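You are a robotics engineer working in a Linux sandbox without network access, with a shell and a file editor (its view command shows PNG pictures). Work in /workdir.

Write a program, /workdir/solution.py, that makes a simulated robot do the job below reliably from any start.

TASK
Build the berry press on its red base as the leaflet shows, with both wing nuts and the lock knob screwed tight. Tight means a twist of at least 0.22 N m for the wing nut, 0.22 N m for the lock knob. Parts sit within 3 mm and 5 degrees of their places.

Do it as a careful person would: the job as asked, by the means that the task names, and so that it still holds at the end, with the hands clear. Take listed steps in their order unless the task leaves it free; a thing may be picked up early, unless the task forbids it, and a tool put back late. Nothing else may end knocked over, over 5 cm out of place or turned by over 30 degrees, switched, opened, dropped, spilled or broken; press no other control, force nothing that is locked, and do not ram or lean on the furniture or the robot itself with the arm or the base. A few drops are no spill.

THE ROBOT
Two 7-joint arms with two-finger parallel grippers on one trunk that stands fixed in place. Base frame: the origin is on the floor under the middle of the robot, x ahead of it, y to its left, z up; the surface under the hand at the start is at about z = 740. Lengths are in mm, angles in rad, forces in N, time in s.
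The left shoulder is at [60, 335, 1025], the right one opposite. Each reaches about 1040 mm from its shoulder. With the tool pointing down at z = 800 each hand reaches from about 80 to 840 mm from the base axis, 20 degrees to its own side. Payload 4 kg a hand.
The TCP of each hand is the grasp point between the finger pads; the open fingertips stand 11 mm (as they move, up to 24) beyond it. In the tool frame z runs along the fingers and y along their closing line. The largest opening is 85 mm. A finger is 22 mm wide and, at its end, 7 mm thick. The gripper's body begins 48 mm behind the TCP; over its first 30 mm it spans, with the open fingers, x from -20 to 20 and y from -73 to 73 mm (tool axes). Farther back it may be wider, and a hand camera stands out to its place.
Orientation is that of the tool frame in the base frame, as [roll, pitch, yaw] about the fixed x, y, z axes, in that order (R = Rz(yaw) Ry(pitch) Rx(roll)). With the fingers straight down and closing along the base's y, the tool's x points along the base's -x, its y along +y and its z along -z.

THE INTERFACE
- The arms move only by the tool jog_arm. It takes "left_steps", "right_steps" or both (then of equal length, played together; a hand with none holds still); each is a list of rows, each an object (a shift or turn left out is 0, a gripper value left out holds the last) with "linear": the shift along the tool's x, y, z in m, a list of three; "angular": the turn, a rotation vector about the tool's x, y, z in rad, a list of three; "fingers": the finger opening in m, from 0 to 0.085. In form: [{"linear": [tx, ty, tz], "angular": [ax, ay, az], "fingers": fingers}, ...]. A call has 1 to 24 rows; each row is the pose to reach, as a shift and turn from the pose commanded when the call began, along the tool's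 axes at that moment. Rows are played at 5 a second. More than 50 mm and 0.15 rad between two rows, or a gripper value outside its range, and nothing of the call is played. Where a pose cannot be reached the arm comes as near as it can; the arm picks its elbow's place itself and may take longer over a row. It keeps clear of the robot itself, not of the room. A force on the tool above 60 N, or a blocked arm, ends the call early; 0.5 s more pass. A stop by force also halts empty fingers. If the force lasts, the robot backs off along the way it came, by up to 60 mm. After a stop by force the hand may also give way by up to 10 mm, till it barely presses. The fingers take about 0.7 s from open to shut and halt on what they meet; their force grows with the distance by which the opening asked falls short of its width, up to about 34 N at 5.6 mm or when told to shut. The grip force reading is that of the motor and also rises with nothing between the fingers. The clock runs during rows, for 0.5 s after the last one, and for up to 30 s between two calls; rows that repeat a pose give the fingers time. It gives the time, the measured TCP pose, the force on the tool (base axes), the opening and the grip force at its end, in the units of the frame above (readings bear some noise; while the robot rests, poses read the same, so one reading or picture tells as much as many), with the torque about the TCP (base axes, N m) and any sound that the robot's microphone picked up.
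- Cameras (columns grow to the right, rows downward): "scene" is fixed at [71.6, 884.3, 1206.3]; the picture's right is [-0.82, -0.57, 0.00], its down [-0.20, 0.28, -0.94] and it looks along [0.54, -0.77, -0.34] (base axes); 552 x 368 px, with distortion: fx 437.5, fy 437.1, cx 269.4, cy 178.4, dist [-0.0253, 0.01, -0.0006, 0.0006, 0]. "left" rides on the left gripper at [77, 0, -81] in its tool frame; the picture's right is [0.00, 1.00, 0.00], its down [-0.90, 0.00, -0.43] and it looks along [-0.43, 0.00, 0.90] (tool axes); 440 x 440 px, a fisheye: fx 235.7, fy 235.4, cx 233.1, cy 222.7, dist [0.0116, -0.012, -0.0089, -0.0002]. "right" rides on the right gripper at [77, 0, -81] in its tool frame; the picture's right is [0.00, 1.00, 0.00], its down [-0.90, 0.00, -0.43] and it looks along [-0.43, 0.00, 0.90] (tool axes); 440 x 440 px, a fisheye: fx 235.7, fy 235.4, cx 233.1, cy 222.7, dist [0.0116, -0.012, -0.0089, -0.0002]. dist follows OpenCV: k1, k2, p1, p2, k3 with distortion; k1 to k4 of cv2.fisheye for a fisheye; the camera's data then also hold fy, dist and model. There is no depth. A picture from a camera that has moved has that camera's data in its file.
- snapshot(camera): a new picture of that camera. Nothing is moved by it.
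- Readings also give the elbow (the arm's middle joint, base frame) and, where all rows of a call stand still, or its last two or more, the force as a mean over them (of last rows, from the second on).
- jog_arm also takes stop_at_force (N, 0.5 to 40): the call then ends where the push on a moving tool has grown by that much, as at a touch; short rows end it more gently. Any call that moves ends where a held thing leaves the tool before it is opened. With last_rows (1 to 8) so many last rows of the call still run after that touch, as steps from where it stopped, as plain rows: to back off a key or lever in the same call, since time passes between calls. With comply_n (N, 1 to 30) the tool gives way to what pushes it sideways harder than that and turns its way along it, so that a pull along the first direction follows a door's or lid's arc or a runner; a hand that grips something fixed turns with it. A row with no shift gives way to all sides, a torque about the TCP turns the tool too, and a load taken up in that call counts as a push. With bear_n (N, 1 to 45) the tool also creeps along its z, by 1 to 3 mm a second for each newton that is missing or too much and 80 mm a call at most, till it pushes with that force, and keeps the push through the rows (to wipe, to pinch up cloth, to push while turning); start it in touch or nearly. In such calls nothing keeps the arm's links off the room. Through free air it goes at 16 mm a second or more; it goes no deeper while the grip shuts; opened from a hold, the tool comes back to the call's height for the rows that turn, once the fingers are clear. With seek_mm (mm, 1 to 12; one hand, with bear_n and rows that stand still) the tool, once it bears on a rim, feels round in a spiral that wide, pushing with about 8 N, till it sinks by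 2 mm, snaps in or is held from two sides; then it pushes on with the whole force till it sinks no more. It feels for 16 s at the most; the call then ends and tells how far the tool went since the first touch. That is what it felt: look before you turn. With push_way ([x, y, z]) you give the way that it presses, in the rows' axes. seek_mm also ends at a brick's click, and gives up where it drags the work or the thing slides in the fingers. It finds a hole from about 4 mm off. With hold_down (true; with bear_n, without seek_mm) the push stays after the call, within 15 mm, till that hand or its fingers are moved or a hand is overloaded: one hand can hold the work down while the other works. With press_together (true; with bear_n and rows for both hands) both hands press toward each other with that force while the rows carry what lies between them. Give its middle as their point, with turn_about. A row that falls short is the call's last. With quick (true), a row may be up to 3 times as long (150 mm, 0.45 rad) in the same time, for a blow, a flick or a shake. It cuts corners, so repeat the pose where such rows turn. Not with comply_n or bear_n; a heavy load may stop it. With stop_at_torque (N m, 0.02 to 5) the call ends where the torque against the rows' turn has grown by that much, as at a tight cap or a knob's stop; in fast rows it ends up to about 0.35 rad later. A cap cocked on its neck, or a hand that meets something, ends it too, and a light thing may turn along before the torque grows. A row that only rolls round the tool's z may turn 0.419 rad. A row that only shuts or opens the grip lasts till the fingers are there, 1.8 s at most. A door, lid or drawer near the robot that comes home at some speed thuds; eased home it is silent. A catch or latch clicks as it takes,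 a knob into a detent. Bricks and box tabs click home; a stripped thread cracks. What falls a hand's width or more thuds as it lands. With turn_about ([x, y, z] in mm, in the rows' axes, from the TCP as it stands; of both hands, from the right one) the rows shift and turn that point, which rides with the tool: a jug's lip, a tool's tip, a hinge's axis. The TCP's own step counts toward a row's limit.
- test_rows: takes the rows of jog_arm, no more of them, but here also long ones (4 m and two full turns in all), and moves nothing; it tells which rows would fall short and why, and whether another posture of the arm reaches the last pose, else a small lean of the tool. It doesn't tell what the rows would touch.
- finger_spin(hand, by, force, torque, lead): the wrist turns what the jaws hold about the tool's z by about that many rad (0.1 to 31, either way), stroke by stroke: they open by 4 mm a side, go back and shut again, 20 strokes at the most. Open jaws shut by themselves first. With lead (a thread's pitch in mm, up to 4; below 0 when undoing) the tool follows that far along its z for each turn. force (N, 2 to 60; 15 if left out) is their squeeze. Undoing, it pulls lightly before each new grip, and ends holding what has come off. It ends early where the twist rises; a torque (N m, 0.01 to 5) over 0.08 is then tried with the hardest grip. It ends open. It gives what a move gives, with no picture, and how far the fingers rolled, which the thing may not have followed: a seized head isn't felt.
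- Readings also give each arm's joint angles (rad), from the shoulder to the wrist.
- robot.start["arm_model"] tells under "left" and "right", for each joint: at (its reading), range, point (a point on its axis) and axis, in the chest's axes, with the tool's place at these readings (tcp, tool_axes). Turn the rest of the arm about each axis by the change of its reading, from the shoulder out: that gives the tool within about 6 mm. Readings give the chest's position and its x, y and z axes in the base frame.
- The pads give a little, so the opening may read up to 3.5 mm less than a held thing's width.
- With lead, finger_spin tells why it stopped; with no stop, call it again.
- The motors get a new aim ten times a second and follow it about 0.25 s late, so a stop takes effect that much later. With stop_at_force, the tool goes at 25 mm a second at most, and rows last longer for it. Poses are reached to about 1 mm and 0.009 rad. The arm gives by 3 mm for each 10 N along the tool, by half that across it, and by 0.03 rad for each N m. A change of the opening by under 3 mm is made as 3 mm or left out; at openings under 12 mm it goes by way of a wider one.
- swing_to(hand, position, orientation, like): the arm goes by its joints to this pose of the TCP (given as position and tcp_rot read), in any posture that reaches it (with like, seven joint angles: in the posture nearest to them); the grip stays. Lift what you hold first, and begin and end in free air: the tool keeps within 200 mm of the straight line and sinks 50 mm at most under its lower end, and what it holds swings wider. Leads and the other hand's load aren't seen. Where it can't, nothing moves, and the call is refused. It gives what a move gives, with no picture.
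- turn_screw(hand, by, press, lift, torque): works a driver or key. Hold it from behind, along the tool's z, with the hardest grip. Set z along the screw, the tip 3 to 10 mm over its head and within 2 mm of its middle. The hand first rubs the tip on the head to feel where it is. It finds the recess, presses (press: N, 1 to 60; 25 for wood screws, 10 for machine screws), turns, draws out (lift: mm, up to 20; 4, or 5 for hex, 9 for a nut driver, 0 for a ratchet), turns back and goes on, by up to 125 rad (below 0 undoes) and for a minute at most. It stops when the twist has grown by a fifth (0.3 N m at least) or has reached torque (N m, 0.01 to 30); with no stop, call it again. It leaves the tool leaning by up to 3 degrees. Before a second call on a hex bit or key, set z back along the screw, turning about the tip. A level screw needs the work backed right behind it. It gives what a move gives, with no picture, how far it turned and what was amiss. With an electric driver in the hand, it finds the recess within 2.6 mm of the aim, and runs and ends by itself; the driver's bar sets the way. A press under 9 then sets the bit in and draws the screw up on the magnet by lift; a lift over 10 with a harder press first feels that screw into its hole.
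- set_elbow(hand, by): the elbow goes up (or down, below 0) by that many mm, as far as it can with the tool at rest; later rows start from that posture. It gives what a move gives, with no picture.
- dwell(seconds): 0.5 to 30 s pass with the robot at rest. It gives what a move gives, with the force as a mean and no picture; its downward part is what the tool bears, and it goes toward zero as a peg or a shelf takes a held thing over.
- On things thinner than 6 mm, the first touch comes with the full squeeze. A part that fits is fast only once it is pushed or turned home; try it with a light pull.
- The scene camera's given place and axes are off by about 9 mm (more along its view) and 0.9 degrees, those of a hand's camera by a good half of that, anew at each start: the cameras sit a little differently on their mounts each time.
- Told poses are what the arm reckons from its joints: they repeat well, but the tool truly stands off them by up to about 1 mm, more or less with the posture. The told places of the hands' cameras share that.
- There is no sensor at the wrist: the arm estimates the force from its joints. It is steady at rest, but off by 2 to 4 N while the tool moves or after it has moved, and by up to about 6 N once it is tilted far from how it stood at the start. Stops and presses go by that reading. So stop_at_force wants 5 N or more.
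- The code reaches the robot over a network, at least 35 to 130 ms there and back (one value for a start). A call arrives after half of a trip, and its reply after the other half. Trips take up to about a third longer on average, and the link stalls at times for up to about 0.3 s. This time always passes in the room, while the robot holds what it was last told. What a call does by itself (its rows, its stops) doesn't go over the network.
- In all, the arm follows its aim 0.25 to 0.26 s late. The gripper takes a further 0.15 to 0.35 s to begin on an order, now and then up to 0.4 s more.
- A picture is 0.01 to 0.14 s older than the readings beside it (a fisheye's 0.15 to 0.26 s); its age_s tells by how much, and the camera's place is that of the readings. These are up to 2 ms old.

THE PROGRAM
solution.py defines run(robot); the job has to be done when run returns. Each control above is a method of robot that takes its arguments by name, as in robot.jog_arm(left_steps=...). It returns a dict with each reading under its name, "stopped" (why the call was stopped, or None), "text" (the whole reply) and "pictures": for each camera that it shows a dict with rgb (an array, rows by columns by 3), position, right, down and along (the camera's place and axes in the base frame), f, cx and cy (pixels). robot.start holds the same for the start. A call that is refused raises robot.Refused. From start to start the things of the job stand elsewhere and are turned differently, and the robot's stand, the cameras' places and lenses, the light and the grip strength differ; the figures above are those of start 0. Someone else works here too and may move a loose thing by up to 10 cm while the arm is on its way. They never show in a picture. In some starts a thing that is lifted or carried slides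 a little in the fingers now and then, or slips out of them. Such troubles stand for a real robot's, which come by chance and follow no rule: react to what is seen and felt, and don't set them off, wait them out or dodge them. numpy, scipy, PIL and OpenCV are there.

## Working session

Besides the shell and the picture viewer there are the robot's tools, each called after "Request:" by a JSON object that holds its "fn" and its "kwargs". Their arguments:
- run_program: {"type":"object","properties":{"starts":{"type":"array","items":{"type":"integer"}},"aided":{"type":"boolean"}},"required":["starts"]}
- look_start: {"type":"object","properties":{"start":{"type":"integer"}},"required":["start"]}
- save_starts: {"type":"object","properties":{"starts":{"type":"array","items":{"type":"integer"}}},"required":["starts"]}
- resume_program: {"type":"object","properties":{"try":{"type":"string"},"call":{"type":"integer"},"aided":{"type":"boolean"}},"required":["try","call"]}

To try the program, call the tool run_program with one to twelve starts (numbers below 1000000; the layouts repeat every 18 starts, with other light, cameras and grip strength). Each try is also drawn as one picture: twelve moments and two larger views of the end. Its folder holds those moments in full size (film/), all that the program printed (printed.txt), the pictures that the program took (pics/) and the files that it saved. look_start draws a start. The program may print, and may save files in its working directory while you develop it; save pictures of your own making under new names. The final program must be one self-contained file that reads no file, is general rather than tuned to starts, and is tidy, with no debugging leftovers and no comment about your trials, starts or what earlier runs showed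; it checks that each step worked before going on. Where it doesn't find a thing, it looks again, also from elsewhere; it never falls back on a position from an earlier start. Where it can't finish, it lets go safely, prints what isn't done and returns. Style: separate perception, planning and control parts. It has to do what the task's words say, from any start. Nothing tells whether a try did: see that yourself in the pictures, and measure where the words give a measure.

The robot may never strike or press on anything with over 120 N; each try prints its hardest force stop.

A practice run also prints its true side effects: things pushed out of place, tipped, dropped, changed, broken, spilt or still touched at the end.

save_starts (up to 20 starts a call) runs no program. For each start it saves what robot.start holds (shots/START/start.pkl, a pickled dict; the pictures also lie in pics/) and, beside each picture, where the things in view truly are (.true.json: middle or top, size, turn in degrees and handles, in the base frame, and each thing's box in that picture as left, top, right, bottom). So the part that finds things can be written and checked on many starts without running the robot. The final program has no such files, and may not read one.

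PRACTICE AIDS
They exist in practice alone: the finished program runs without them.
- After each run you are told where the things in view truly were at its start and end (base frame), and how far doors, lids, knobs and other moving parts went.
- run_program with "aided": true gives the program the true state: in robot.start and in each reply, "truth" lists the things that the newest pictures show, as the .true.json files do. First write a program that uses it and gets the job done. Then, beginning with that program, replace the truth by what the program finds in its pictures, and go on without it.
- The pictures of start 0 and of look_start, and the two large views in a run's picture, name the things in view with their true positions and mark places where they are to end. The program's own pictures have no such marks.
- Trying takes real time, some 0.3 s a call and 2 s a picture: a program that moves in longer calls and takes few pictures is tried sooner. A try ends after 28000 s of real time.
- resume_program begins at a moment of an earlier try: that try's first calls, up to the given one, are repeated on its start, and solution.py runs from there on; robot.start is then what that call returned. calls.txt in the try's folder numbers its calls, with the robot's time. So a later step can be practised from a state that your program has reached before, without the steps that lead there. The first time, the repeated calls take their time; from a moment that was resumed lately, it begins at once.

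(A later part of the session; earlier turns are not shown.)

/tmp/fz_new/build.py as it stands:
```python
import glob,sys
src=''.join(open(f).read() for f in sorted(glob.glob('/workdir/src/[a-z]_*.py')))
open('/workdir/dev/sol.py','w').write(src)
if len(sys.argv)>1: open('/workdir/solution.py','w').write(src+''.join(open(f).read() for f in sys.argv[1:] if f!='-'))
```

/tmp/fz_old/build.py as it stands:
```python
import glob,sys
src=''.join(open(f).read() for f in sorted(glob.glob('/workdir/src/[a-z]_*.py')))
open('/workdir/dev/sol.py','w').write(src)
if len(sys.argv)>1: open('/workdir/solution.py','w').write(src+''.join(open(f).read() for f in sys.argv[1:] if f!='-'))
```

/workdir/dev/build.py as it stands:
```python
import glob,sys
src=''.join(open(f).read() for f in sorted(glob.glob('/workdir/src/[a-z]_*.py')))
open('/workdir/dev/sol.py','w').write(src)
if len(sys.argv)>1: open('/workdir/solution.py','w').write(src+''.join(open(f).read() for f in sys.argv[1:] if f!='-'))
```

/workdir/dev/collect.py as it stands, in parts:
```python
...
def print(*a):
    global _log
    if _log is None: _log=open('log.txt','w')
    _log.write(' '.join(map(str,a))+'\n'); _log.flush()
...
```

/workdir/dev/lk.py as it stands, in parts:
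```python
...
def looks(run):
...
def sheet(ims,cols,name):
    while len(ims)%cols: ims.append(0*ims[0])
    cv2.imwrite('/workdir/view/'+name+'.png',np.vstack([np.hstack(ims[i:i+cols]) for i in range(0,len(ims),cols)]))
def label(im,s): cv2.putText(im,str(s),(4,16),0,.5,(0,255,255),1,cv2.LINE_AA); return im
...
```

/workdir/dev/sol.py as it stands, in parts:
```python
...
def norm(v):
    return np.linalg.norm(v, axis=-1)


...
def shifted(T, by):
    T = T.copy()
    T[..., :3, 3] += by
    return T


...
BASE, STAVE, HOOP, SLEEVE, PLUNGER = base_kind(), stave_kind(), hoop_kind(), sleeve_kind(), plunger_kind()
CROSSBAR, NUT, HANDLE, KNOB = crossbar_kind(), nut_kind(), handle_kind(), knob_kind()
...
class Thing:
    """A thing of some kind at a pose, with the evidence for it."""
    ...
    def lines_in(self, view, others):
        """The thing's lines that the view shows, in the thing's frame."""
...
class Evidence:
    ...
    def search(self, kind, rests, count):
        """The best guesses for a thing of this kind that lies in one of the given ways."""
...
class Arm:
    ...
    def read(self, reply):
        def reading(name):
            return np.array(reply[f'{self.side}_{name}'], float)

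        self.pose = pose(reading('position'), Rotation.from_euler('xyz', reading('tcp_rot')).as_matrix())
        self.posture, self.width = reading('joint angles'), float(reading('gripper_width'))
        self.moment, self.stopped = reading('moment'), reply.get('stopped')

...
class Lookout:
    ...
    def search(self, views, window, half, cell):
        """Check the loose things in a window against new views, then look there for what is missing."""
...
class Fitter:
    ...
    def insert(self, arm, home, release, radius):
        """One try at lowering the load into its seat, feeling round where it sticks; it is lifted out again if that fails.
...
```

```bash
cd /workdir; cat src/e_control.py
```

```text
# ======================================================================================
# Control: the arms, their travel through the room, and looking around
# ======================================================================================

class Mishap(Exception):
    """A step went wrong; it can be tried again."""


class Load:
    """A thing in a hand: its pose in the tool frame, the width that is held, the opening that frees it,
    and the tool's pose when it was taken."""

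    def __init__(self, kind, held, width, opening, taken_at):
        self.kind, self.held, self.width, self.opening, self.taken_at = kind, held, width, opening, taken_at

    @property
    def grasp(self):
        return Grasps([inverse(self.held)], [self.width], [self.opening], [0.0])


class Arm:
    """One arm: its readings, its camera, and what it holds. Moves start from the measured pose."""

    def __init__(self, robot, side):
        self.robot, self.side, self.chain = robot, side, Chain(robot.start, side)
        self.mount, self.gain = CAMERA, np.ones(3)
        self.load, self.parked = None, False
        self.read(robot.start)

    def read(self, reply):
        def reading(name):
            return np.array(reply[f'{self.side}_{name}'], float)

        self.pose = pose(reading('position'), Rotation.from_euler('xyz', reading('tcp_rot')).as_matrix())
        self.posture, self.width = reading('joint angles'), float(reading('gripper_width'))
        self.moment, self.stopped = reading('moment'), reply.get('stopped')

    @property
    def load_points(self):
        if not self.load:
            return np.zeros((0, 3))
        skin = self.load.kind.skin
        return carry(self.load.held, skin[::len(skin) // 200 + 1])

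    @property
    def carried(self):
        return Thing(self.load.kind, self.pose @ self.load.held)

    @property
    def holds(self):
        return bool(self.load) and self.width > 0.4 * self.load.width

    def jog(self, moves, fingers=None, **options):
        """One call of rows, given as poses in the tool frame; tells whether it ran to its end."""
        rows = [{'linear': (T[:3, 3] / 1000).tolist(), 'angular': turn_between(np.eye(4), T).tolist()} for T in moves]
        for row in rows if fingers is not None else ():
            row['fingers'] = float(min(fingers, 85)) / 1000
        try:
            self.read(self.robot.jog_arm(**{f'{self.side}_steps': rows}, **options))
        except self.robot.Refused as refusal:
            raise Mishap(f'the move was refused ({refusal})') from None
        return not self.stopped

    def play(self, path, fingers=None, **options):
        """Jog through the poses; tells whether the hand got to the last one."""
        for part in np.array_split(path, (len(path) + 23) // 24) if len(path) else ():
            if not self.jog(inverse(self.pose) @ part, fingers, **options):
                return False
            if norm((self.pose - part[-1])[:3, 3]) > 6.5:
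                return False
        return True

    def go(self, goal, step=STEP, **options):
        return self.play(stepped([self.pose, goal], step, TURN), **options)

    def roll(self, angle, step=ROLL, **options):
        """Turn the hand about its fingers' axis."""
        angles = np.linspace(0, angle, int(abs(angle) / step) + 2)[1:]
        return self.jog([pose(turn=Z * a) for a in angles], **options)

    def grip(self, width):
        for _ in range(3):
            before = self.width
            self.jog([np.eye(4)] * 2, width)
            if abs(self.width - width) < 2 or abs(self.width - before) < 1:
                break

    def seek(self, radius):
        """Press the load down and feel round for the hole that it belongs in."""
        self.jog([np.eye(4)] * 3, bear_n=8, seek_mm=radius, push_way=(-Z @ self.pose[:3, :3]).tolist())

    def dab(self, depth, spacing):
        """Touch the load down all round where it has stuck, till it sinks by `depth`."""
        stuck = self.pose
        for aside in spacing * np.vstack([circle(1, 0, 6), circle(1.9, 0, 10, 0.3)]):
            self.play([shifted(self.pose, 4 * Z), shifted(stuck, aside + 4 * Z)])
            if self.go(shifted(stuck, aside - min(depth, 6) * Z), 1.5, stop_at_force=7) or not self.holds:
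                self.go(shifted(stuck, aside - depth * Z), 4, stop_at_force=10)
                break

    def swing(self, goal, posture, halvings=3):
        """Go to a pose by the joints, in shorter legs where that is refused; tells whether the hand got there."""
        R = goal[:3, :3]
        angles = [np.arctan2(R[2, 1], R[2, 2]), np.arctan2(-R[2, 0], np.hypot(R[0, 0], R[1, 0])), np.arctan2(R[1, 0], R[0, 0])]
        try:
            self.read(self.robot.swing_to(hand=self.side, position=goal[:3, 3].tolist(), orientation=[float(a) for a in angles],
                                          like=posture.tolist()))
        except self.robot.Refused as refusal:
            self.stopped, half = str(refusal), (self.posture + posture) / 2
            legs = (self.chain.forward(half[None])[0][0], half), (goal, posture)
            return halvings > 0 and all(self.swing(*leg, halvings - 1) for leg in legs)
        return not self.stopped

    def rest(self, seconds=0.5):
        self.read(self.robot.dwell(seconds=seconds))

    def picture(self):
        self.rest()
        return self.robot.snapshot(camera=self.side)['pictures'][self.side]

    def view_of(self, picture, tool, width):
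        view = View(picture, camera_pose(picture, tool, self.mount), [(round(width), tool)])
        view.gain = self.gain
        return view

    def look(self):
        return self.view_of(self.picture(), self.pose, self.width)


class Crew:
    """Both arms; one works while the other is parked."""

    def __init__(self, robot):
        self.arms = [Arm(robot, side) for side in SIDES]
        self.room = Room(guess_table(robot.start['pictures'].values()), self.arms)

    def travel(self, arm, goal, posture, onward=(), fingers=None):
        for other in self.arms:
            if other is not arm:
                self.park(other)
        arm.parked = False
        self.follow(arm, goal, posture, onward, fingers)

    def follow(self, arm, goal, posture, onward=(), fingers=None):
        width = round(max(arm.width, fingers or 0))
        route = self.room.route(arm, goal, posture, onward, width)
        path = self.room.way_to_the_open(arm, width) if route is None else None
        if path is not None and arm.play(path):
            route = self.room.route(arm, goal, posture, onward, width)
        if route is None or not (arm.play(route[0], fingers) and all(arm.swing(*stop) for stop in route[1])):
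            if not arm.load or route is None or arm.holds:
                self.room.failures.append(onward[0] if len(onward) else goal)
            raise Mishap('no free route' if route is None else f'halted on the way ({arm.stopped})')
        if fingers is not None and abs(arm.width - fingers) > 2:
            arm.grip(fingers)

    def park(self, arm):
        if not arm.parked:
            self.follow(arm, *self.room.homes[arm])
            arm.parked = True


class Lookout:
    """Takes the hands' cameras where they are needed and keeps the room's things up to date."""

    STATIONS = [(-190, 450), (60, 450), (60, 225), (-190, 225), (-190, 0), (60, 0),
                (60, -225), (-190, -225), (-190, -430), (60, -430)]

    def __init__(self, crew):
        self.crew, self.room, self.arms = crew, crew.room, crew.arms
        self.fixed, self.doubted, self.rounds = [], [], 0

    @property
    def missing(self):
        present = [thing.kind for thing in self.room.things] + [arm.load.kind for arm in self.arms if arm.load]
        return {kind: count - present.count(kind) for kind, count in STOCK.items() if count > present.count(kind)}

    def visit(self, way):
        """Go to a vantage and take a picture there; nothing if that fails."""
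        if way is None:
            return []
        try:
            self.crew.travel(way.arm, way.tool, way.posture, fingers=85)
        except Mishap:
            return []
        return [(way.arm, way.arm.picture(), way.arm.pose)]

    def tour(self, stations):
        """Pictures from over the stations; each arm takes those that are nearer to it."""
        eyes = carry(self.room.table.pose, stations)
        nearest = np.argmin([norm(eyes - arm.chain.shoulder) for arm in self.arms], axis=0)
        shots = []
        for k, arm in enumerate(self.arms):
            for eye in eyes[nearest == k]:
                shots += self.visit(self.room.overhead([arm], eye))
        return shots

    def views_of(self, shots):
        views = [arm.view_of(picture, tool, 85) for arm, picture, tool in shots]
        for view in views:
            view.balance(self.room.table.pose)
        return views

    def first_survey(self):
        """Find the cameras' places on the hands, the table, and all that is on it."""
        room = self.room
        room.floor = TABLE_Z + 235
        shots = self.tour([(*station, 365) for station in self.STATIONS])
        for arm in self.arms[::-1]:
            middle = np.clip(carry(inverse(room.table.pose), arm.chain.shoulder + 450 * X)[:2], [-200, -300], [-100, 300])
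            for shift in lattice([-50, 50], [0, -110, 110], [380]):
                if sum(shot[0] is arm for shot in shots) < 7:
                    shots += self.visit(room.overhead([arm], carry(room.table.pose, np.r_[middle, 0] + shift)))
            arm.mount = calibrate_mount([picture for owner, picture, _ in shots if owner is arm])
        room.floor = TABLE_Z
        room.table.fit(self.views_of(shots), [20, 20, 0.01, 1e-4, 1e-4, 0.05], widths=(8, 6, 4, 3, 2, 1))
        views = self.views_of(shots)
        for arm in self.arms:
            arm.gain = np.median([view.gain for view, shot in zip(views, shots) if shot[0] is arm], axis=0)
        room.things = [find_leaflet(views, room.table)]
        self.search_table(views)
        self.search_hiders(set(self.missing) - {REST})
        for bar in [thing for thing in room.things if thing.kind is CROSSBAR and REST in self.missing]:
            room.things += find_rest(bar, views, room.table, room.things)

    def search_table(self, views):
        self.search(views, self.room.table.pose @ pose([-70, 0, 0]), TABLE_HALF + [-45, 25], 3.0)

    def search(self, views, window, half, cell):
        """Check the loose things in a window against new views, then look there for what is missing."""
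        room = self.room
        for thing in room.without(*self.fixed):
            if thing.kind in PARTS and (abs(carry(inverse(window), thing.middle)[:2]) < half).all():
                fresh = best_fit(thing.kind, thing.pose, views, room.without(thing))
                room.things = room.without(thing) + [fresh] * int(fresh.score > least_score(fresh))
        phantoms = [thing for thing in self.doubted if sum(norm(thing.middle - other.middle) < 12 for other in self.doubted) > 2]
        room.things += find_things(views, window, half, cell, self.missing, room.table, room.things + phantoms)
        for thing in room.without(*self.fixed):
            settle(thing, room.without(thing))

    def around(self, target, distance, count, skip=()):
        """Views of a spot from several sides."""
        shots, eyes = [], []
        for _ in range(count):
            way = self.room.viewpoint(self.arms, target, distance, eyes, skip)
            eyes += [way.eye] if way else []
            shots += self.visit(way)
        return self.views_of(shots)

    def search_near(self, spot):
        spot = np.r_[spot[:2], TABLE_Z]
        views = self.around(spot, 320, 3)
        if views:
            self.search(views, pose(spot), np.array([150, 150]), 2.0)

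    def search_everywhere(self, kind):
        """Look for a missing thing: all over the table, then closely round the things that may hide it."""
        self.rounds += 1
        self.doubted = self.doubted if self.rounds % 2 else []
        shift = 45 * heading(2.4 * self.rounds) + 380 * Z
        self.search_table(self.views_of(self.tour([shift + [x, y, 0] for x, y in self.STATIONS])))
        self.search_hiders({kind})

    def search_hiders(self, kinds):
        for kind in (BASE, RACK, HOOP, CROSSBAR, SLEEVE, PLUNGER):
            for hider in [thing for thing in self.room.without(*self.fixed) if thing.kind is kind and kinds & set(self.missing)]:
                self.search_near(hider.middle)
```

```bash
cd /workdir; cat dev/wrap.py; ls runs | tail -40 | head -5; head -60 runs/029_start4061/log.txt | cut -c1-220
```

```text
# ---------------- dev wrapper (never in the final program) ----------------
import os, pickle, time, traceback, warnings, glob
warnings.simplefilter('ignore')
np.set_printoptions(suppress=True, precision=1, linewidth=250)
START = int(os.getcwd().split('start')[1].split('_')[0]) if 'start' in os.getcwd() else -1
KINDS = {k.name: k for k in [*STOCK, LEAFLET, TABLE]}
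NAMES = {'base':'base','stave':'stave','hoop':'hoop','sleeve':'sleeve','plunger':'plunger','crossbar':'crossbar','nut':'wing nut','handle':'handle','knob':'lock knob','rack':'rack','rest':'rest'}
class D: n = 0; t = 0; truth = []; job = None; looks = []; depth = 0; resume = None; all_truth = {}; t0 = time.process_time()
def log(*a):
    with open('log.txt', 'a') as f: print(f'[{D.n} {D.t:.0f}s]', *a, file=f)
def tilt(T): return round(np.degrees(np.arccos(np.clip(-T[2, 2], -1, 1))))
def vs(thing):
    c = [t for t in D.truth if NAMES.get(t['name'].split()[-1]) == thing.kind.name]
    if not c: return 'no truth'
    t = min(c, key=lambda t: norm(t['centre'] - thing.middle))
    yaw = np.degrees(np.arctan2(thing.pose[1, 0], thing.pose[0, 0]))
    return f"est-true {thing.middle - t['centre']} tilt {np.degrees(np.arccos(np.clip(thing.pose[2,2],-1,1))):.0f}/{t['tilt']} yaw {yaw:.0f}/{t['yaw']:.0f}"
class Proxy:
    def __init__(s, robot): s.r = robot; s.Refused = robot.Refused; s.start = robot.start
    def __getattr__(s, name):
        def call(**kw):
            reply = getattr(s.r, name)(**kw)
            D.n += 1; D.t = reply.get('time_s', D.t); D.reply = reply
            if reply.get('truth'): D.truth = reply['truth']
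            side = kw.get('hand') or ('left' if 'left_steps' in kw else 'right' if 'right_steps' in kw else None)
            with open('calls.log', 'a') as f:
                opts = {k: (np.round(v, 2).tolist() if not isinstance(v, (str, bool)) else v) for k, v in kw.items() if 'steps' not in k and k not in ('like', 'orientation')}
                more = ''
                if side:
                    g = lambda k: np.array(reply[f'{side}_{k}'])
                    more = f"{side[0]} {len(kw.get(side + '_steps', []))} p{g('position')} F{g('contact_force')} M{g('moment').tolist()} w{g('gripper_width')}/{g('grasp_force')} q7 {g('joint angles')[6]}"
                print(D.n, f'{D.t:.1f}', name, opts or '', more, (reply.get('stopped') or '')[:110], file=f)
            return reply
        return call
def things_state(things): return [(t.kind.name, t.pose.copy(), t.support, t.colour, t.shown) for t in things]
def save_state(job, name):
    st = dict(call=D.n, start={k: v for k, v in job.arms[0].robot.start.items() if k != 'truth'}, table=job.room.table.pose, things=things_state(job.room.things),
              fitted=[job.room.things.index(t) for t in job.fitted if t in job.room.things], tight=[job.room.things.index(t) for t in job.tight], views=[t.views[:3] if t not in job.fitted else [] for t in job.room.things],
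              arms=[(a.mount, a.gain, a.parked, None, a.load and (a.load.kind.name, a.load.held, a.load.width, a.load.opening)) for a in job.arms])
    st['views'] = [[v.__dict__ for v in vs_] for vs_ in st['views']]
    pickle.dump(st, open(f'state_{D.n}.pkl', 'wb')); log('STATE', name, f'cpu {time.process_time() - D.t0:.0f}')
def load_state(robot, st):
    now = robot.start; robot.start = st['start']; job = Job(robot); D.n = st['call']
    job.room.table.pose = st['table']
    for (n, T, su, co, sh), views in zip(st['things'], st['views']):
        t = Thing(KINDS[n], T); t.support, t.colour, t.shown = su, co, sh; job.room.things.append(t)
        for d in views: v = View.__new__(View); v.__dict__.update(d); v.margin = 0.; t.views.append(v)
    job.fitted.extend(job.room.things[k] for k in st['fitted']); job.tight.extend(job.room.things[k] for k in st['tight'])
    for a, (m, g, p, aim, load) in zip(job.arms, st['arms']):
        a.mount, a.gain, a.parked = m, g, p
        a.load = load and Load(KINDS[load[0]], *load[1:], np.eye(4)); a.rest()
    return job
def after(cls, name, say):
    old = getattr(cls, name)
    def new(*a, **k):
        r = old(*a, **k); m = say(r, *a, **k)
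        if m: log(m)
        return r
    setattr(cls, name, new)
def before(cls, name, say):
    old = getattr(cls, name)
    def new(*a, **k):
        m = say(*a, **k)
        if m: log(m)
        return old(*a, **k)
    setattr(cls, name, new)
def keep_look(view, arm):
    arm.rest()
    d = {k: v for k, v in view.__dict__.items()}
    d['rgb'] = cv2.imencode('.png', view.rgb)[1]
    pickle.dump(dict(call=D.n, view=d, side=arm.side, tool=arm.pose, things=things_state(D.job.room.things), truth=D.truth,
                     load=arm.load and (arm.load.kind.name, arm.load.held, arm.load.width)), open('looks.pkl', 'ab'))
after(Arm, 'look', keep_look)
before(Mishap, '__init__', lambda s, m: 'MISHAP ' + m)
before(Job, 'fetch', lambda s, p: f'FETCH {p.thing.kind.name} at {p.thing.middle} {p.arm.side} tilt {tilt(p.tool)} w {p.width} cost {p.cost:.1f} direct {getattr(p, "direct", None)} moves {len(p.moves)} {(p.moves[-1] @ p.tool - p.tool)[:3, 3]}')
after(Job, 'confirm', lambda r, s, arm, t: f' confirm moved {norm(carry(r, t.middle) - t.middle):.1f} turn {np.degrees(norm(turn_between(np.eye(4), r))):.1f} {vs(t)}')
_fih = fit_in_hand
def fit_in_hand(kind, T, tool, *a, **k):
    t = _fih(kind, T, tool, *a, **k)
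    log(f' in hand support {t.support:.2f} shown {t.shown:.2f} moved {(t.middle - carry(T, kind.middle)) @ tool[:3, :3]} turn {np.degrees(turn_between(T, t.pose)) @ tool[:3, :3]} {vs(t)}'); return t
_fst = fit_standing
def fit_standing(parts, *a):
    t = _fst(parts, *a); log(f' press support {t.support:.2f} shown {t.shown:.2f} moved {(t.pose - parts[0].pose)[:3, 3]} at {t.pose[:2, 3]}'); return t
_fot = fit_on_thread
def fit_on_thread(kind, T, *a):
    t = _fot(kind, T, *a); log(f' on thread score {t.score:.2f} shown {t.shown:.2f} moved {t.middle - carry(T, kind.middle)} {vs(t)}'); return t
_wr = Job.wrench
def _wrench(arm, o):
    n = D.n; r = _wr(arm, o); log(f' WRENCH {r} calls {D.n - n} {vs([t for t in D.job.fitted if t.kind is NUT][-1])}'); return r
Job.wrench = staticmethod(_wrench)
before(Job, 'find_on_thread', lambda s, arm, t, top, doubt: f' turns {s.turns[t]:.1f}' + ' DOUBT' * int(doubt))
def _cap(s, *a, **k):
    if D.t > 3600: raise Stuck('dev time cap')
before(Job, 'advance', _cap)
before(Room, 'way_to_the_open', lambda s, arm, w: f'TO THE OPEN {arm.side} {arm.posture}')
after(Room, 'hemmed_in', lambda r, s, t, b: r and f'HEMMED {t.kind.name} {t.middle}')
before(Job, 'release', lambda s, arm, *a: f' release at {arm.carried.middle} tool tilt {tilt(arm.pose)} F {D.reply.get(arm.side + "_contact_force")}')
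before(Job, 'set_down', lambda s, arm, *a: 'SET DOWN')
before(Lookout, 'search_near', lambda s, spot, *a: f'SEARCH NEAR {spot}')
before(Lookout, 'search_everywhere', lambda s, kind: f'SEARCH EVERYWHERE {kind.name}')
after(Lookout, 'search', lambda r, s, *a: f' missing { {k.name: n for k, n in s.missing.items()} }')
_fos = fit_on_seat
def fit_on_seat(kind, T, views, others):
    t = _fos(kind, T, views, others); log(f' on seat support {t.support:.2f} shown {t.shown:.2f} views {len(views)} misfit {misfit(kind, t.pose, T):.2f} moved {t.middle - carry(T, kind.middle)} {vs(t)}'); return t
before(Job, 'shove', lambda s, p: f'SHOVE {p.thing.kind.name} at {p.thing.middle} {p.arm.side} tilt {tilt(p.tool)} slide {p.moves[-1][:3, 3]} to {carry(p.end, p.thing.kind.middle)}')
after(Room, 'best_twist', lambda p, *a: f'TWIST {p and (p.arm.side, tilt(p.tool), p.posture)}')
after(Arm, 'seek', lambda r, s, radius: f' SEEK {radius} {(s.stopped or "")[30:60]}')
after(Job, 'fit', lambda r, s, kind: save_state(s, kind.name))
after(Lookout, 'first_survey', lambda r, s: save_state(D.job, 'survey'))
def plan(job): job.build()
def summary():
    L = open('log.txt').read().splitlines()
    print(' | '.join((l.split('] ', 1)[1].replace('MISHAP ', '').replace('the ', '').strip()[:34] if 'left the tool' not in l else 'SLIP') for l in L if 'MISHAP' in l or ' turns' in l or 'DROP' in l)[:500], f'| {D.t:.0f}s')
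def run(robot):
    cv2.setNumThreads(1)
    robot = Proxy(robot)
    try:
        if D.resume:
            job = D.job = load_state(robot, pickle.load(open(D.resume, 'rb')))
            Lookout.first_survey = lambda s: None
        else:
            job = D.job = Job(robot)
        plan(job)
        job.withdraw()
    except Stuck as e:
        log('STUCK', e); print('STUCK', e); job.withdraw()
    except Exception:
        log(traceback.format_exc()); print('CRASH', traceback.format_exc()[-300:])
    log(f'END cpu {time.process_time() - D.t0:.0f}'); summary()
026_start4047
026_start4049
026_start4050
026_start4051
026_start4053
[46 63s]  missing {}
[46 63s] STATE survey cpu 33
[46 63s] FETCH stave at [621.4  87.8 746. ] left tilt 30 w 36 cost 0.5 direct True moves 2 [0. 0. 3.]
[50 97s]  confirm moved 1.1 turn 0.1 no truth
[60 109s]  in hand support 0.54 shown 0.85 moved [ 0.5  0.6 -0.7] turn [-0.2  0.3  0.1] no truth
[65 118s]  in hand support 0.66 shown 0.85 moved [-0.6  0.2  0.3] turn [-0. -0.  0.] no truth
[69 124s]  in hand support 0.66 shown 0.92 moved [ 0.2 -0.   0.3] turn [ 0.1  0.1 -0.2] no truth
[69 124s]  press support 0.71 shown 0.43 moved [0.8 1.5 1.3] at [686.7 -88.2]
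[75 130s]  in hand support 0.72 shown 0.71 moved [-0.3 -0.   0.4] turn [ 0.1  0.  -0.1] no truth
[75 130s]  release at [744.3 -84.3 852.2] tool tilt 60 F [0.0, -0.2, 1.6]
[81 136s]  on seat support 0.77 shown 0.71 views 1 misfit 0.30 moved [ 1.5 -0.   0.3] no truth
[81 136s] STATE stave cpu 37
[81 136s] FETCH stave at [786.1 231.4 768.1] left tilt 35 w 36 cost 0.6 direct True moves 2 [0. 0. 3.]
[86 146s]  confirm moved 1.1 turn 1.2 no truth
[96 158s]  in hand support 0.59 shown 0.92 moved [-0.2 -0.2  2. ] turn [ 0.5  0.6 -1. ] no truth
[101 168s]  in hand support 0.68 shown 0.91 moved [0.1 0.2 0.1] turn [-0.2  0.   0.1] no truth
[105 174s]  in hand support 0.69 shown 0.91 moved [ 0.3  0.1 -0.4] turn [-0.1  0.1  0. ] no truth
[105 174s]  press support 0.68 shown 0.76 moved [ 0.3 -0.5  0.9] at [686.9 -88.7]
[111 180s]  in hand support 0.66 shown 0.76 moved [-0.1  0.1 -0.4] turn [ 0.  0. -0.] no truth
[111 180s]  release at [629.7 -91.7 851.9] tool tilt 31 F [0.6, -0.1, 1.6]
[117 187s]  on seat support 0.70 shown 0.77 views 1 misfit 0.35 moved [-0.4  0.5  0.9] no truth
[117 187s] STATE stave cpu 38
[117 187s] FETCH stave at [472.4 280.1 746. ] left tilt 20 w 36 cost 2.3 direct True moves 2 [0. 0. 3.]
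[124 200s]  confirm moved 0.6 turn 0.2 no truth
[134 211s]  in hand support 0.71 shown 0.86 moved [-0.4  0.6  0.2] turn [-0.  -0.7 -0.1] no truth
[138 219s]  in hand support 0.64 shown 0.86 moved [0.2 0.  0.2] turn [0.  0.1 0. ] no truth
[142 225s]  in hand support 0.56 shown 0.41 moved [ 0.   0.2 -0.2] turn [ 0. -0.  0.] no truth
[142 225s]  press support 0.52 shown 0.44 moved [-0.2  0.4  0.9] at [686.8 -88.3]
[148 231s]  in hand support 0.54 shown 0.08 moved [0.4 0.1 0.1] turn [ 0.  -0.   0.1] no truth
[148 231s]  release at [682.9 -31.3 852.6] tool tilt 71 F [-2.6, 2.6, 6.0]
[154 238s]  on seat support 0.69 shown 0.55 views 1 misfit 0.18 moved [0.  0.8 0.3] no truth
[154 238s] STATE stave cpu 42
[154 238s] FETCH stave at [477.5 345.1 746. ] left tilt 20 w 36 cost 3.0 direct True moves 2 [0. 0. 3.]
[158 245s]  confirm moved 0.7 turn 0.1 no truth
[168 256s]  in hand support 0.67 shown 0.86 moved [-0.2  0.5 -1.1] turn [ 0.2 -0.4  0.1] no truth
[172 264s]  in hand support 0.73 shown 0.83 moved [ 0.2 -0.1  0.2] turn [-0.   0.1 -0. ] no truth
[176 270s]  in hand support 0.82 shown 0.83 moved [ 0.1 -0.  -0.1] turn [ 0.  -0.1 -0. ] no truth
[176 270s]  press support 0.58 shown 0.40 moved [ 0.1 -1.6  0.2] at [686.9 -89.9]
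[182 276s]  in hand support 0.75 shown 0.73 moved [ 0.1  0.1 -0.6] turn [-0.  -0.1 -0.1] no truth
[182 276s]  release at [643.9 -51.6 851. ] tool tilt 71 F [0.5, 2.1, 4.3]
[188 282s]  on seat support 0.69 shown 0.77 views 1 misfit 0.60 moved [-0.4  1.6  1.5] no truth
[188 282s] STATE stave cpu 43
[188 282s] FETCH stave at [657.7 319.8 751.7] left tilt 25 w 36 cost 4.3 direct False moves 2 [0. 0. 3.]
[193 295s]  confirm moved 0.4 turn 0.7 no truth
[193 295s] MISHAP the stave needs another grasp
[193 295s] FETCH stave at [616.6 243.9 746. ] left tilt 20 w 36 cost 4.4 direct False moves 2 [0. 0. 3.]
[197 304s]  confirm moved 0.5 turn 0.2 no truth
[207 316s]  in hand support 0.47 shown 0.80 moved [-0.8  0.2  0. ] turn [ 0.2 -0.1  0.3] no truth
[207 316s] SET DOWN
[212 325s]  in hand support 0.57 shown 0.81 moved [-0.1 -0.1  0.2] turn [ 0.  -0.1  0.1] no truth
[214 329s]  release at [ 620.1 -404.7  797. ] tool tilt 70 F [0.0, 1.8, 6.0]
[220 336s]  confirm moved 1.0 turn 0.2 no truth
[220 336s] FETCH stave at [ 620.4 -405.4  797.5] right tilt 10 w 12 cost 0.4 direct True moves 2 [0. 0. 3.]
[226 350s]  confirm moved 1.4 turn 0.4 no truth
[236 362s]  in hand support 0.84 shown 0.89 moved [-0.4  0.  -0.2] turn [0.6 0.4 0.3] no truth
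[240 368s]  in hand support 0.83 shown 0.89 moved [0.2 0.1 0.1] turn [-0.   0.1  0. ] no truth
[244 374s]  in hand support 0.82 shown 0.71 moved [ 0.  -0.  -0.2] turn [-0.  0.  0.] no truth
[244 374s]  press support 0.85 shown 0.52 moved [0.8 0.7 0.8] at [687.6 -89.2]
[250 380s]  in hand support 0.77 shown 0.62 moved [ 0.1 -0.1 -0. ] turn [ 0.1  0.  -0.1] no truth
[250 380s]  release at [ 649.3 -131.7  851.5] tool tilt 10 F [-0.6, -2.8, 0.0]
```

```bash
cd /workdir; cat dev/lk.py; cat dev/rp.py; cat dev/dry.py
```

```text
from data import *
import sol
from sol import *
KINDS={k.name:k for k in [*STOCK,LEAFLET,TABLE]}
def looks(run):
    d=glob.glob(f'/workdir/runs/{run}')[0]; out=[]
    with open(d+'/looks.pkl','rb') as f:
        while True:
            try: L=pickle.load(f)
            except EOFError: break
            v=View.__new__(View); v.__dict__.update(L['view']); v.rgb=cv2.imdecode(v.rgb,1); v.margin=0.; L['view']=v
            L['things']=[Thing(KINDS[t[0]],t[1]) for t in L['things']]; out.append(L)
    return out
def true_of(L,kind,near):
    c=[t for t in L['truth'] if NAMES.get(t['name'].split()[-1])==kind.name]
    return min(c,key=lambda t:norm(t['centre']-near)) if c else None
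def sheet(ims,cols,name):
    while len(ims)%cols: ims.append(0*ims[0])
    cv2.imwrite('/workdir/view/'+name+'.png',np.vstack([np.hstack(ims[i:i+cols]) for i in range(0,len(ims),cols)]))
def label(im,s): cv2.putText(im,str(s),(4,16),0,.5,(0,255,255),1,cv2.LINE_AA); return im
def state(run,call=10**9):
    d=glob.glob(f'/workdir/runs/{run}')[0]
    n=max(k for k in (int(f.split('_')[-1][:-4]) for f in glob.glob(d+'/state_*.pkl')) if k<=call)
    st=pickle.load(open(f'{d}/state_{n}.pkl','rb')); st['T']=[]
    for nme,T,su,co,sh in st['things']:
        t=Thing(KINDS[nme],T); t.support,t.colour,t.shown=su,co,sh; st['T'].append(t)
    st['tab']=Thing(TABLE,st['table']); return st
def pics(run,a,b,st,width=85):
    """views of the pictures between two calls"""
    d=glob.glob(f'/workdir/runs/{run}')[0]; out=[]
    rows=[l.split() for l in open(d+'/calls.log') if ' snapshot ' in l]
    files=sorted((int(f.split('/')[-1].split('_')[0]),f) for f in glob.glob(d+'/pics/*.json') if 'true' not in f)
    for r,(n,f) in zip(rows,[x for x in files if x[0]]):
        n=int(r[0])
        if a<=n<=b:
            p=json.load(open(f)); p['rgb']=cv2.imread(f[:-4]+'png')[...,::-1].copy(); side='left' in f.split('/')[-1]
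            tool=told_pose(p)@inverse(CAMERA); v=View(p,tool@st['arms'][1-side][0],[(width,tool)]); v.gain=st['arms'][1-side][1]; v.balance(st['table']); v.n=n; out.append(v)
    return out
"""offline replay of a clean run's pictures"""
from lk import *
import os,warnings; warnings.simplefilter('ignore'); cv2.setNumThreads(1)
class Run:
    def __init__(s,name):
        s.d=sorted(glob.glob(f'/workdir/runs/*{name}'))[-1]
        s.files=dict(sorted((int(f.split('/')[-1].split('_')[0]),f) for f in glob.glob(s.d+'/pics/*.json') if 'true' not in f and '/000_' not in f))
        c=s.d+'/replay.pkl'
        if not os.path.exists(c):
            ns=[]
            for n in s.files:
                if s.pic(n)['position'][2]<1085 or len(ns)>=16: break
                ns.append(n)
            mounts={k:calibrate_mount([s.pic(n) for n in ns if s.side(n)==k]) if sum(s.side(n)==k for n in ns)>3 else CAMERA for k in SIDES}
            s.mounts=mounts; s.gain={k:np.ones(3) for k in SIDES}
            s.table=guess_table([dict(json.load(open(f)),rgb=cv2.imread(f[:-4]+'png')[...,::-1].copy()) for f in glob.glob(s.d+'/pics/000_*.json')])
            s.table.fit([s.view(n,85,True) for n in ns],[20,20,0.01,1e-4,1e-4,0.05],widths=(8,6,4,3,2,1))
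            V=[s.view(n,85,True) for n in ns]
            gain={k:np.median([v.gain for v,n in zip(V,ns) if s.side(n)==k] or [np.ones(3)],axis=0) for k in SIDES}
            things=[find_leaflet(V,s.table)]
            things+=find_things(V,s.table.pose@pose([-70,0,0]),TABLE_HALF+[-45,25],3.0,dict(STOCK),s.table,things)
            for t in things: settle(t,[o for o in things if o is not t])
            pickle.dump((ns,mounts,gain,s.table.pose,[(t.kind.name,t.pose) for t in things]),open(c,'wb'))
        s.ns,s.mounts,s.gain,T,things=pickle.load(open(c,'rb')); s.table=Thing(TABLE,T); s.things=[Thing(KINDS[k],T) for k,T in things]
    def the(s,kind): return next(t for t in s.things if t.kind is kind)
    def side(s,n): return 'left' if 'left' in s.files[n].split('/')[-1] else 'right'
    def pic(s,n):
        p=json.load(open(s.files[n])); p['rgb']=cv2.imread(s.files[n][:-4]+'png')[...,::-1].copy(); return p
    def tool(s,n): return told_pose(s.pic(n))@inverse(CAMERA)
    def view(s,n,width=85,balance=False):
        T=s.tool(n); v=View(s.pic(n),T@s.mounts[s.side(n)],[(round(width),T)]); v.gain=s.gain[s.side(n)]; v.n=n
        if balance: v.balance(s.table.pose)
        return v
def make_state(r,startno,call,loose,fitted,tight=(),parked=(True,False),name=None):
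    things=list(loose)+list(fitted)
    st=dict(call=call,start={k:v for k,v in start(startno).items() if k!='truth'},table=r.table.pose,things=[(t.kind.name,t.pose,.7,1.,1.) for t in things],
        fitted=[things.index(t) for t in fitted],tight=[things.index(t) for t in tight],views=[[] for t in things],arms=[(r.mounts[k],r.gain[k],p,None,None) for k,p in zip(SIDES,parked)])
    f=f'{r.d}/state_{name or call}.pkl'; pickle.dump(st,open(f,'wb')); return f
def built(r,upto):
    base=r.the(BASE); out=[]
    for k in PARTS[:PARTS.index(upto)+1]:
        if k is NUT: out+=[Thing(k,T) for T in seats_of(k,base)[::8]]
        else: out+=[Thing(k,T) for T in seats_of(k,base if SEATS[k].on is BASE else next(t for t in out if t.kind is CROSSBAR))]
    return out
from data import *
import sol,os
from sol import *
cv2.setNumThreads(1); import warnings; warnings.simplefilter('ignore')
VERB=os.environ.get('V')
class Fake:
    class Refused(Exception): pass
    def __init__(s,st):
        s.start=st; s.ch={k:Chain(st,k) for k in SIDES}; s.q={k:s.ch[k].told.copy() for k in SIDES}; s.T={k:s.ch[k].forward(s.q[k][None])[0][0] for k in SIDES}; s.w={k:85 for k in SIDES}; s.t=0; s.hold=0; s.swings=0; s.short=0
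    def reply(s):
        r={'stopped':None}
        for k in SIDES:
            r[k+'_position']=s.T[k][:3,3]; r[k+'_tcp_rot']=Rotation.from_matrix(s.T[k][:3,:3]).as_euler('xyz'); r[k+'_joint angles']=s.q[k]; r[k+'_gripper_width']=s.w[k]; r[k+'_contact_force']=r[k+'_moment']=[0,0,0]
        return r
    def jog_arm(s,left_steps=None,right_steps=None,**kw):
        k='left' if left_steps else 'right'; rows=left_steps or right_steps
        P=[s.T[k]]+[s.T[k]@pose(np.array(r['linear'])*1000,r['angular']) for r in rows]
        for a,b in zip(P,P[1:]): assert norm((a-b)[:3,3])<50 and norm(turn_between(a,b))<.42
        Q=s.ch[k].track(s.q[k],np.array(P))
        if Q is None: s.short+=1; print('   SHORT',P[-1][:3,3],s.q[k])
        else: s.q[k]=Q[-1]; s.T[k]=P[-1]
        if 'fingers' in rows[-1]: s.w[k]=rows[-1]['fingers']*1000 or s.hold
        s.t+=.6+sum(max(.2,norm((a-b)[:3,3])/25*('stop_at_force' in kw)) for a,b in zip(P,P[1:])); return s.reply()
    def swing_to(s,hand,position,orientation,like):
        T=pose(position,Rotation.from_euler('xyz',orientation).as_matrix()); c=s.ch[hand]; q=np.array(like)
        for _ in range(8):
            F,p,a=(x[0] for x in c.forward(q[None])); J=np.hstack([np.cross(a,F[:3,3]-p)/1000,a]).T; q=q+J.T@np.linalg.solve(J@J.T+1e-4*np.eye(6),np.r_[(T-F)[:3,3]/1000,turn_between(F,T)])
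        s.t+=1+abs(q-s.q[hand]).max()/.35; s.q[hand]=q; s.T[hand]=T; s.swings+=1; return s.reply()
    def dwell(s,seconds): s.t+=seconds; return s.reply()
    def snapshot(s,camera): return {'pictures':{camera:None}}
Arm.look=lambda s:None
Job.confirm=lambda *a:np.eye(4)
Job.check_load=lambda *a:True
Job.find_on_thread=lambda *a:8
Job.measure_press=lambda s,arm,view,kind:s.the(SEATS[kind].on).pose
Job.check_seated=lambda s,arm,thing,home:setattr(thing,"pose",s.the(SEATS[thing.kind].on).pose@home)
sol.log=lambda *a:None; sol.vs=lambda *a:''; sol.fit_on_thread=lambda k,T,*a:Thing(k,T)
class D: reply={'text':''}
sol.D=D
obt=Room.best_twist
def bt(s,thing,*a):
    w=obt(s,thing,*a); s.log.append(f'TW{w and w.arm.side[0]}{w and tilt(w.tool)}'); return w
Room.best_twist=bt
owo=Room.way_to_the_open
def wo(s,*a): s.log.append('OPEN'); return owo(s,*a)
Room.way_to_the_open=wo
osh=Job.shove
def sh(s,p):
    s.log.append(f'SHOVE{p.thing.kind.name[-4:]}{p.thing.middle[:2].round()}{p.moves[-1][:2,3].round()}t{tilt(p.tool)}'); osh(s,p); t=Thing(p.thing.kind,p.end); s.room.things.append(t)
Job.shove=sh
oi=Mishap.__init__
def mi(s,m): CUR[0].log.append('!'+m[:22].replace(' ','_')); oi(s,m)
Mishap.__init__=mi; CUR=[0]
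Lookout.search=Lookout.views_of=lambda *a:[]
def tilt(T): return round(np.degrees(np.arccos(np.clip(-T[2,2],-1,1))))
of=Job.fetch
def fetch(s,p):
    p.arm.robot.hold=p.width;  s.log.append(f'{p.thing.kind.name[-5:]}:{p.arm.side[0]}{tilt(p.tool)}/w{p.width:.0f}/c{p.cost:.1f}'+(f'/moves{len(p.moves)}:{norm((p.moves[-1]@p.tool-p.tool)[:2,3]):.0f}' if p.moves[-1][:2,3].any() else '')); of(s,p)
Job.fetch=fetch
orl=Job.release
def rel(s,arm):
    s.log[-1]+=f'>{tilt(arm.pose)}'+('T' if arm.carried.pose[2,3]<775 or arm.load.kind is STAVE and norm((arm.carried.pose-s.the(BASE).pose)[:2,3])>70 else ''); return orl(s,arm)
Job.release=rel
def once(f,static):
    def g(*a):
        next(f(*a)); yield 6, True
    return staticmethod(g) if static else g
Job.fork_strokes=once(Job.fork_strokes,False); Job.grip_strokes=once(Job.grip_strokes,True)
def go(n):
    t0=time.process_time(); R=Fake(start(n)); J=Job(R); J.log=J.room.log=[]; CUR[0]=J; table,W=world(n)
    J.room.floor=TABLE_Z+235; shots=J.lookout.tour([(*x,365) for x in J.lookout.STATIONS]); J.room.floor=TABLE_Z; ts=R.t
    J.room.table.pose=table; J.room.things=W; V=survey(n)[1]
    for t in W: t.views=nearest_views(V,t.middle); settle(t,J.room.without(t))
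    try:
        for kind in PARTS:
            for _ in range(sum(t.kind is kind for t in W)): J.fit(kind)
    except Stuck as e: J.log.append('STUCK '+str(e))
    J.withdraw()
    print(n,'shots',len(shots),f'survey {ts:.0f}s total {R.t:.0f}s cpu {time.process_time()-t0:.0f} swings',R.swings,'short',R.short,' '.join(J.log),flush=True)
if __name__=='__main__':
    for n in map(int,sys.argv[1:]): go(n)
```

```bash
cd /workdir; cat > /tmp/st1.py <<'E'
import glob,re,collections
import numpy as np
rows=[];H=collections.defaultdict(list)
for f in sorted(glob.glob('runs/02[3-9]_*/log.txt')):
    L=open(f).read().splitlines(); kind=None; first=False; ev=[]
    for l in L:
        if 'FETCH' in l:
            kind=re.search(r'FETCH (.*?) at',l).group(1); first=True
            if kind=='crossbar': ev.append('F')
        m=re.search(r'in hand support (\S+) shown (\S+)',l)
        if m and first: H[kind].append((float(m.group(1)),float(m.group(2)),f.split('/')[1][-4:])); first=False
        if kind=='crossbar':
            m=re.search(r'press support (\S+) shown (\S+) moved \[(.*?)\]',l)
            if m: ev.append(f'P{m.group(1)}/{m.group(2)}[{" ".join(m.group(3).split()[:2])}]')
            if 'SEEK' in l: ev.append('SEEK')
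            if 'MISHAP' in l: ev.append('M:'+l.split('MISHAP')[1][:25])
            m=re.search(r'tool tilt (\d+)',l)
            if m: ev.append('t'+m.group(1))
    print(f.split('/')[1][-9:],' '.join(ev))
for k,v in H.items():
    v.sort(); print(k,len(v),v[:9])
E
python3 /tmp/st1.py
```

```text
start3020 F P0.83/0.91[1.4 0.9] t16
start3034 F P0.79/0.53[0.7 0.7] t3
start3052 F P0.85/0.63[0. 0.6] t4
start3056 F P0.72/0.83[0.1 0.3] t8
start3074 F P0.83/0.95[0.8 0.5] t20
start4024 F P0.83/0.53[0.1 0.7] t17
start4017 F P0.71/0.38[-0.9 0.6] t12
start4018 F P0.70/0.34[0.4 0.7] t12
start4020 F P0.67/0.11[0.3 0.3] SEEK t12
start4024 F P0.69/0.22[0.5 0.2] t16
start4026 F P0.74/0.02[0.1 0.7] t24
start4027 F P0.72/0.36[-1.1 0.9] t12
start4028 F P0.70/0.32[0.2 0.2] t4
start4029 F P0.67/0.38[-1.8 0.1] t12
start4030 F P0.61/0.45[-0.1 1.3] t16
start4031 F P0.69/0.31[-0.8 0.2] t0
start4033 F P0.77/0.41[-0.6 0.4] t23
start4041 F P0.62/0.05[-1.3 -0.1] t12
start4032 F P0.59/0.35[1.1 0.] t12
start4034 F P0.61/0.36[-0.1 1.1] t8
start4035 F P0.79/0.37[-0.6 0.8] t12
start4036 F P0.69/0.36[-0. -0.3] t11
start4037 F P0.74/0.37[-0.8 -0.8] t12
start4038 F P0.72/0.07[0. 0.7] t12
start4039 F P0.77/0.43[-0.6 0.9] t23
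start4040 F P0.64/0.04[0.9 0.6] t26
start4042 F P0.61/0.27[0.1 0.] t3
start4043 F P0.70/0.34[-0.1 0.1] t12
start4048 F P0.72/0.44[-0.7 0.4] t35
start4054 F P0.72/0.37[-0.4 0.7] t12
start4044 F P0.71/0.02[0.4 1.1] t23
start4045 F P0.73/0.35[-1.2 -0.2] t12
start4046 F P0.75/0.38[-1.6 -0.3] t14
start4047 F P0.58/0.36[-0.5 -0.1] t12
start4049 F P0.75/0.31[0.2 1.1] t0
start4050 F P0.79/0.35[0.4 1.] t12
start4051 F P0.77/0.37[0.3 1.2] t24
start4053 F P0.70/0.38[-0.9 0.2] t12
start4055 F P0.72/0.36[-0.4 0.2] t12
start4056 F P0.70/0.07[0.1 0.1] t12
start4059 F P0.69/0.08[-0.2 -0.8] t12
start4060 F P0.75/0.28[-0.1 0.9] t0
start4039 
start4045 
start4046 
start4050 
start4047 
start4050 
start4055 
start4061 F P0.79/0.33[1.6 0.5] t12
start4062 F P0.61/0.02[-0.1 0.2] t25
start4063 F P0.75/0.37[0.4 0.6] t12
start4064 F P0.73/0.44[-0.4 0.] t38
start4065 F P0.72/0.38[-0.1 0.1] t12
start4066 F P0.78/0.46[-0.2 0.8] t35
start4067 F P0.73/0.28[-0.8 0.] t0
start4068 F P0.76/0.36[-0.2 1.5] t12
start4069 F P0.69/0.43[0.5 -1.3] t24
start4070 F P0.74/0.36[0.2 -0.1] t12
start4071 F P0.70/0.33[0.9 0.4] t11
start4072 F P0.69/0.35[-0.5 0.7] t12
crossbar 54 [(0.57, 0.87, '4030'), (0.6, 0.62, '4041'), (0.61, 0.85, '4047'), (0.61, 0.86, '4031'), (0.62, 0.61, '4056'), (0.63, 0.61, '4020'), (0.63, 0.83, '4029'), (0.63, 0.84, '4034'), (0.63, 0.85, '4032')]
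stave 548 [(0.39, 0.82, '4071'), (0.39, 0.85, '4047'), (0.43, 0.86, '4055'), (0.44, 0.81, '4061'), (0.44, 0.89, '4029'), (0.45, 0.8, '4044'), (0.45, 0.92, '4055'), (0.46, 0.82, '4051'), (0.46, 0.86, '4065')]
hoop 48 [(0.43, 0.59, '4055'), (0.56, 0.71, '4049'), (0.59, 0.74, '4030'), (0.6, 0.68, '4051'), (0.63, 0.63, '4056'), (0.63, 0.68, '4072'), (0.63, 0.72, '4068'), (0.63, 0.73, '4036'), (0.65, 0.74, '4050')]
sleeve 58 [(0.2, 0.82, '4039'), (0.43, 0.75, '4030'), (0.46, 0.76, '4042'), (0.48, 0.8, '4028'), (0.49, 0.77, '4036'), (0.5, 0.74, '4045'), (0.52, 0.66, '4065'), (0.52, 0.74, '4045'), (0.53, 0.77, '4039')]
plunger 49 [(0.42, 0.83, '4034'), (0.45, 0.84, '4029'), (0.46, 0.83, '4047'), (0.48, 0.88, '4053'), (0.49, 0.8, '4054'), (0.49, 0.87, '4070'), (0.49, 0.92, '4055'), (0.5, 0.83, '4020'), (0.5, 0.87, '4056')]
wing nut 111 [(0.55, 0.98, '4030'), (0.58, 0.98, '4030'), (0.59, 0.98, '4032'), (0.62, 0.96, '4042'), (0.64, 0.96, '4047'), (0.64, 0.98, '4030'), (0.65, 0.96, '4041'), (0.66, 0.95, '4030'), (0.66, 0.96, '4018')]
handle 53 [(0.57, 0.83, '4041'), (0.58, 0.84, '4047'), (0.59, 0.82, '4029'), (0.6, 0.83, '4032'), (0.61, 0.78, '4053'), (0.61, 0.86, '4047'), (0.62, 0.79, '4065'), (0.62, 0.81, '4030'), (0.62, 0.86, '4069')]
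lock knob 46 [(0.51, 0.88, '4040'), (0.55, 0.88, '4036'), (0.56, 0.83, '4032'), (0.57, 0.86, '4050'), (0.57, 0.87, '4065'), (0.58, 0.88, '4046'), (0.59, 0.8, '4063'), (0.59, 0.87, '4029'), (0.59, 0.87, '4047')]
```

```bash
cd /workdir/dev; python3 build.py >/dev/null; cat > /tmp/pk.py <<'E'
import sys; sys.path.insert(0,'/workdir/dev')
from lk import *
ims=[]
for run in ['024_start4020','024_start4026','024_start4041','025_start4038','025_start4040','026_start4044','026_start4056','026_start4059','029_start4062','029_start4064','029_start4065']:
    g=glob.glob('/workdir/runs/*'+run[3:]+'/looks.pkl')
    g=[x for x in g if int(x.split('/')[3][:3])>=24][0].split('/')[3]
    Ls=[L for L in looks(g) if L['load'] and L['load'][0]=='crossbar']
    base=next(t for t in Ls[0]['things'] if t.kind is BASE)
    L=next(L for L in Ls if norm((L['tool']@L['load'][1]-base.pose)[:2,3])<12)
    base=next(t for t in L['things'] if t.kind is BASE); others=[t for t in L['things'] if t is not base]
    v=L['view']; T=L['tool']@L['load'][1]; out=[]
    for by in (0,20,-20,30,-30,45,-45):
        s=T[:3,1]*by; w=copy.copy(v); w.camera=shifted(v.camera,s); w.eye=w.camera[:3,3]; w.grippers=[(a,shifted(b,s)) for a,b in v.grippers]
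        p,_,sh=base.lines_in(w,others+[Thing(CROSSBAR,shifted(T,s))])
        post=(p[:,2]>100); out.append(f'{by}:{sh:.2f}({(post&(p[:,0]>0)).sum()},{(post&(p[:,0]<0)).sum()})')
    print(g,np.round(L['load'][1][:3,0],1),' '.join(out)); ims.append(label(v.rgb[...,::-1].copy(),g))
sheet(ims[:8],4,'a')
E
python3 /tmp/pk.py
```

```text
Traceback (most recent call last):
  File "/tmp/pk.py", line 6, in <module>
    g=[x for x in g if int(x.split('/')[3][:3])>=24][0].split('/')[3]
      ~~~~~~~~~~~~~~~~~~~~~~~~~~~~~~~~~~~~~~~~~~~~~~^^^
IndexError: list index out of range
```

View /workdir/view/a.png

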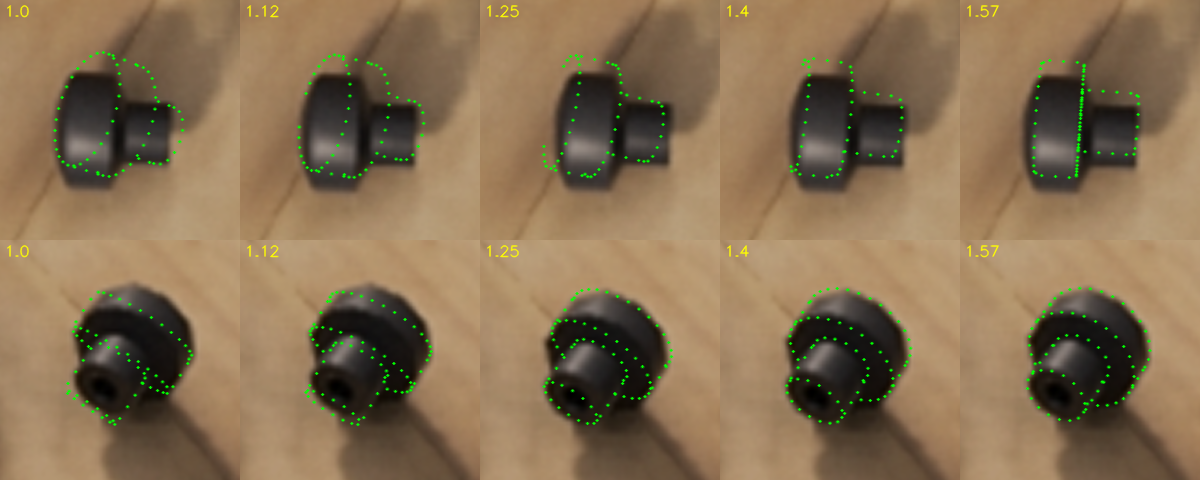

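```bash
cd /workdir/dev; ls ../runs/02[3-9]*/looks.pkl | wc -l; ls ../runs/*/looks.pkl | tr '\n' ' ' | cut -c1-1500; df -h /workdir | tail -1
```

```text
22
../runs/009_start1/looks.pkl ../runs/009_start1014/looks.pkl ../runs/009_start11/looks.pkl ../runs/009_start5/looks.pkl ../runs/009_start507/looks.pkl ../runs/010_start1007/looks.pkl ../runs/010_start1009/looks.pkl ../runs/010_start1013/looks.pkl ../runs/011_start1009/looks.pkl ../runs/011_start1013/looks.pkl ../runs/012_start1007/looks.pkl ../runs/012_start1009/looks.pkl ../runs/012_start1013/looks.pkl ../runs/013_start1/looks.pkl ../runs/013_start13/looks.pkl ../runs/013_start4/looks.pkl ../runs/013_start5/looks.pkl ../runs/013_start6/looks.pkl ../runs/014_start3006/looks.pkl ../runs/014_start3007/looks.pkl ../runs/014_start3008/looks.pkl ../runs/014_start3009/looks.pkl ../runs/014_start3010/looks.pkl ../runs/014_start3011/looks.pkl ../runs/014_start3012/looks.pkl ../runs/014_start3013/looks.pkl ../runs/014_start3014/looks.pkl ../runs/014_start3015/looks.pkl ../runs/014_start3016/looks.pkl ../runs/014_start3017/looks.pkl ../runs/015_start3012/looks.pkl ../runs/016_start2001/looks.pkl ../runs/016_start2002/looks.pkl ../runs/016_start2003/looks.pkl ../runs/016_start2004/looks.pkl ../runs/016_start2005/looks.pkl ../runs/016_start2006/looks.pkl ../runs/016_start2008/looks.pkl ../runs/016_start2009/looks.pkl ../runs/016_start2010/looks.pkl ../runs/016_start2011/looks.pkl ../runs/016_start3013/looks.pkl ../runs/017_start3018/looks.pkl ../runs/017_start3019/looks.pkl ../runs/017_start3020/looks.pkl ../runs/017_start3021/looks.pkl ../runs/017_start3022/looks.pkl ../runs/017_start30
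/dev/vda        252G   18G   64G  22% /
```

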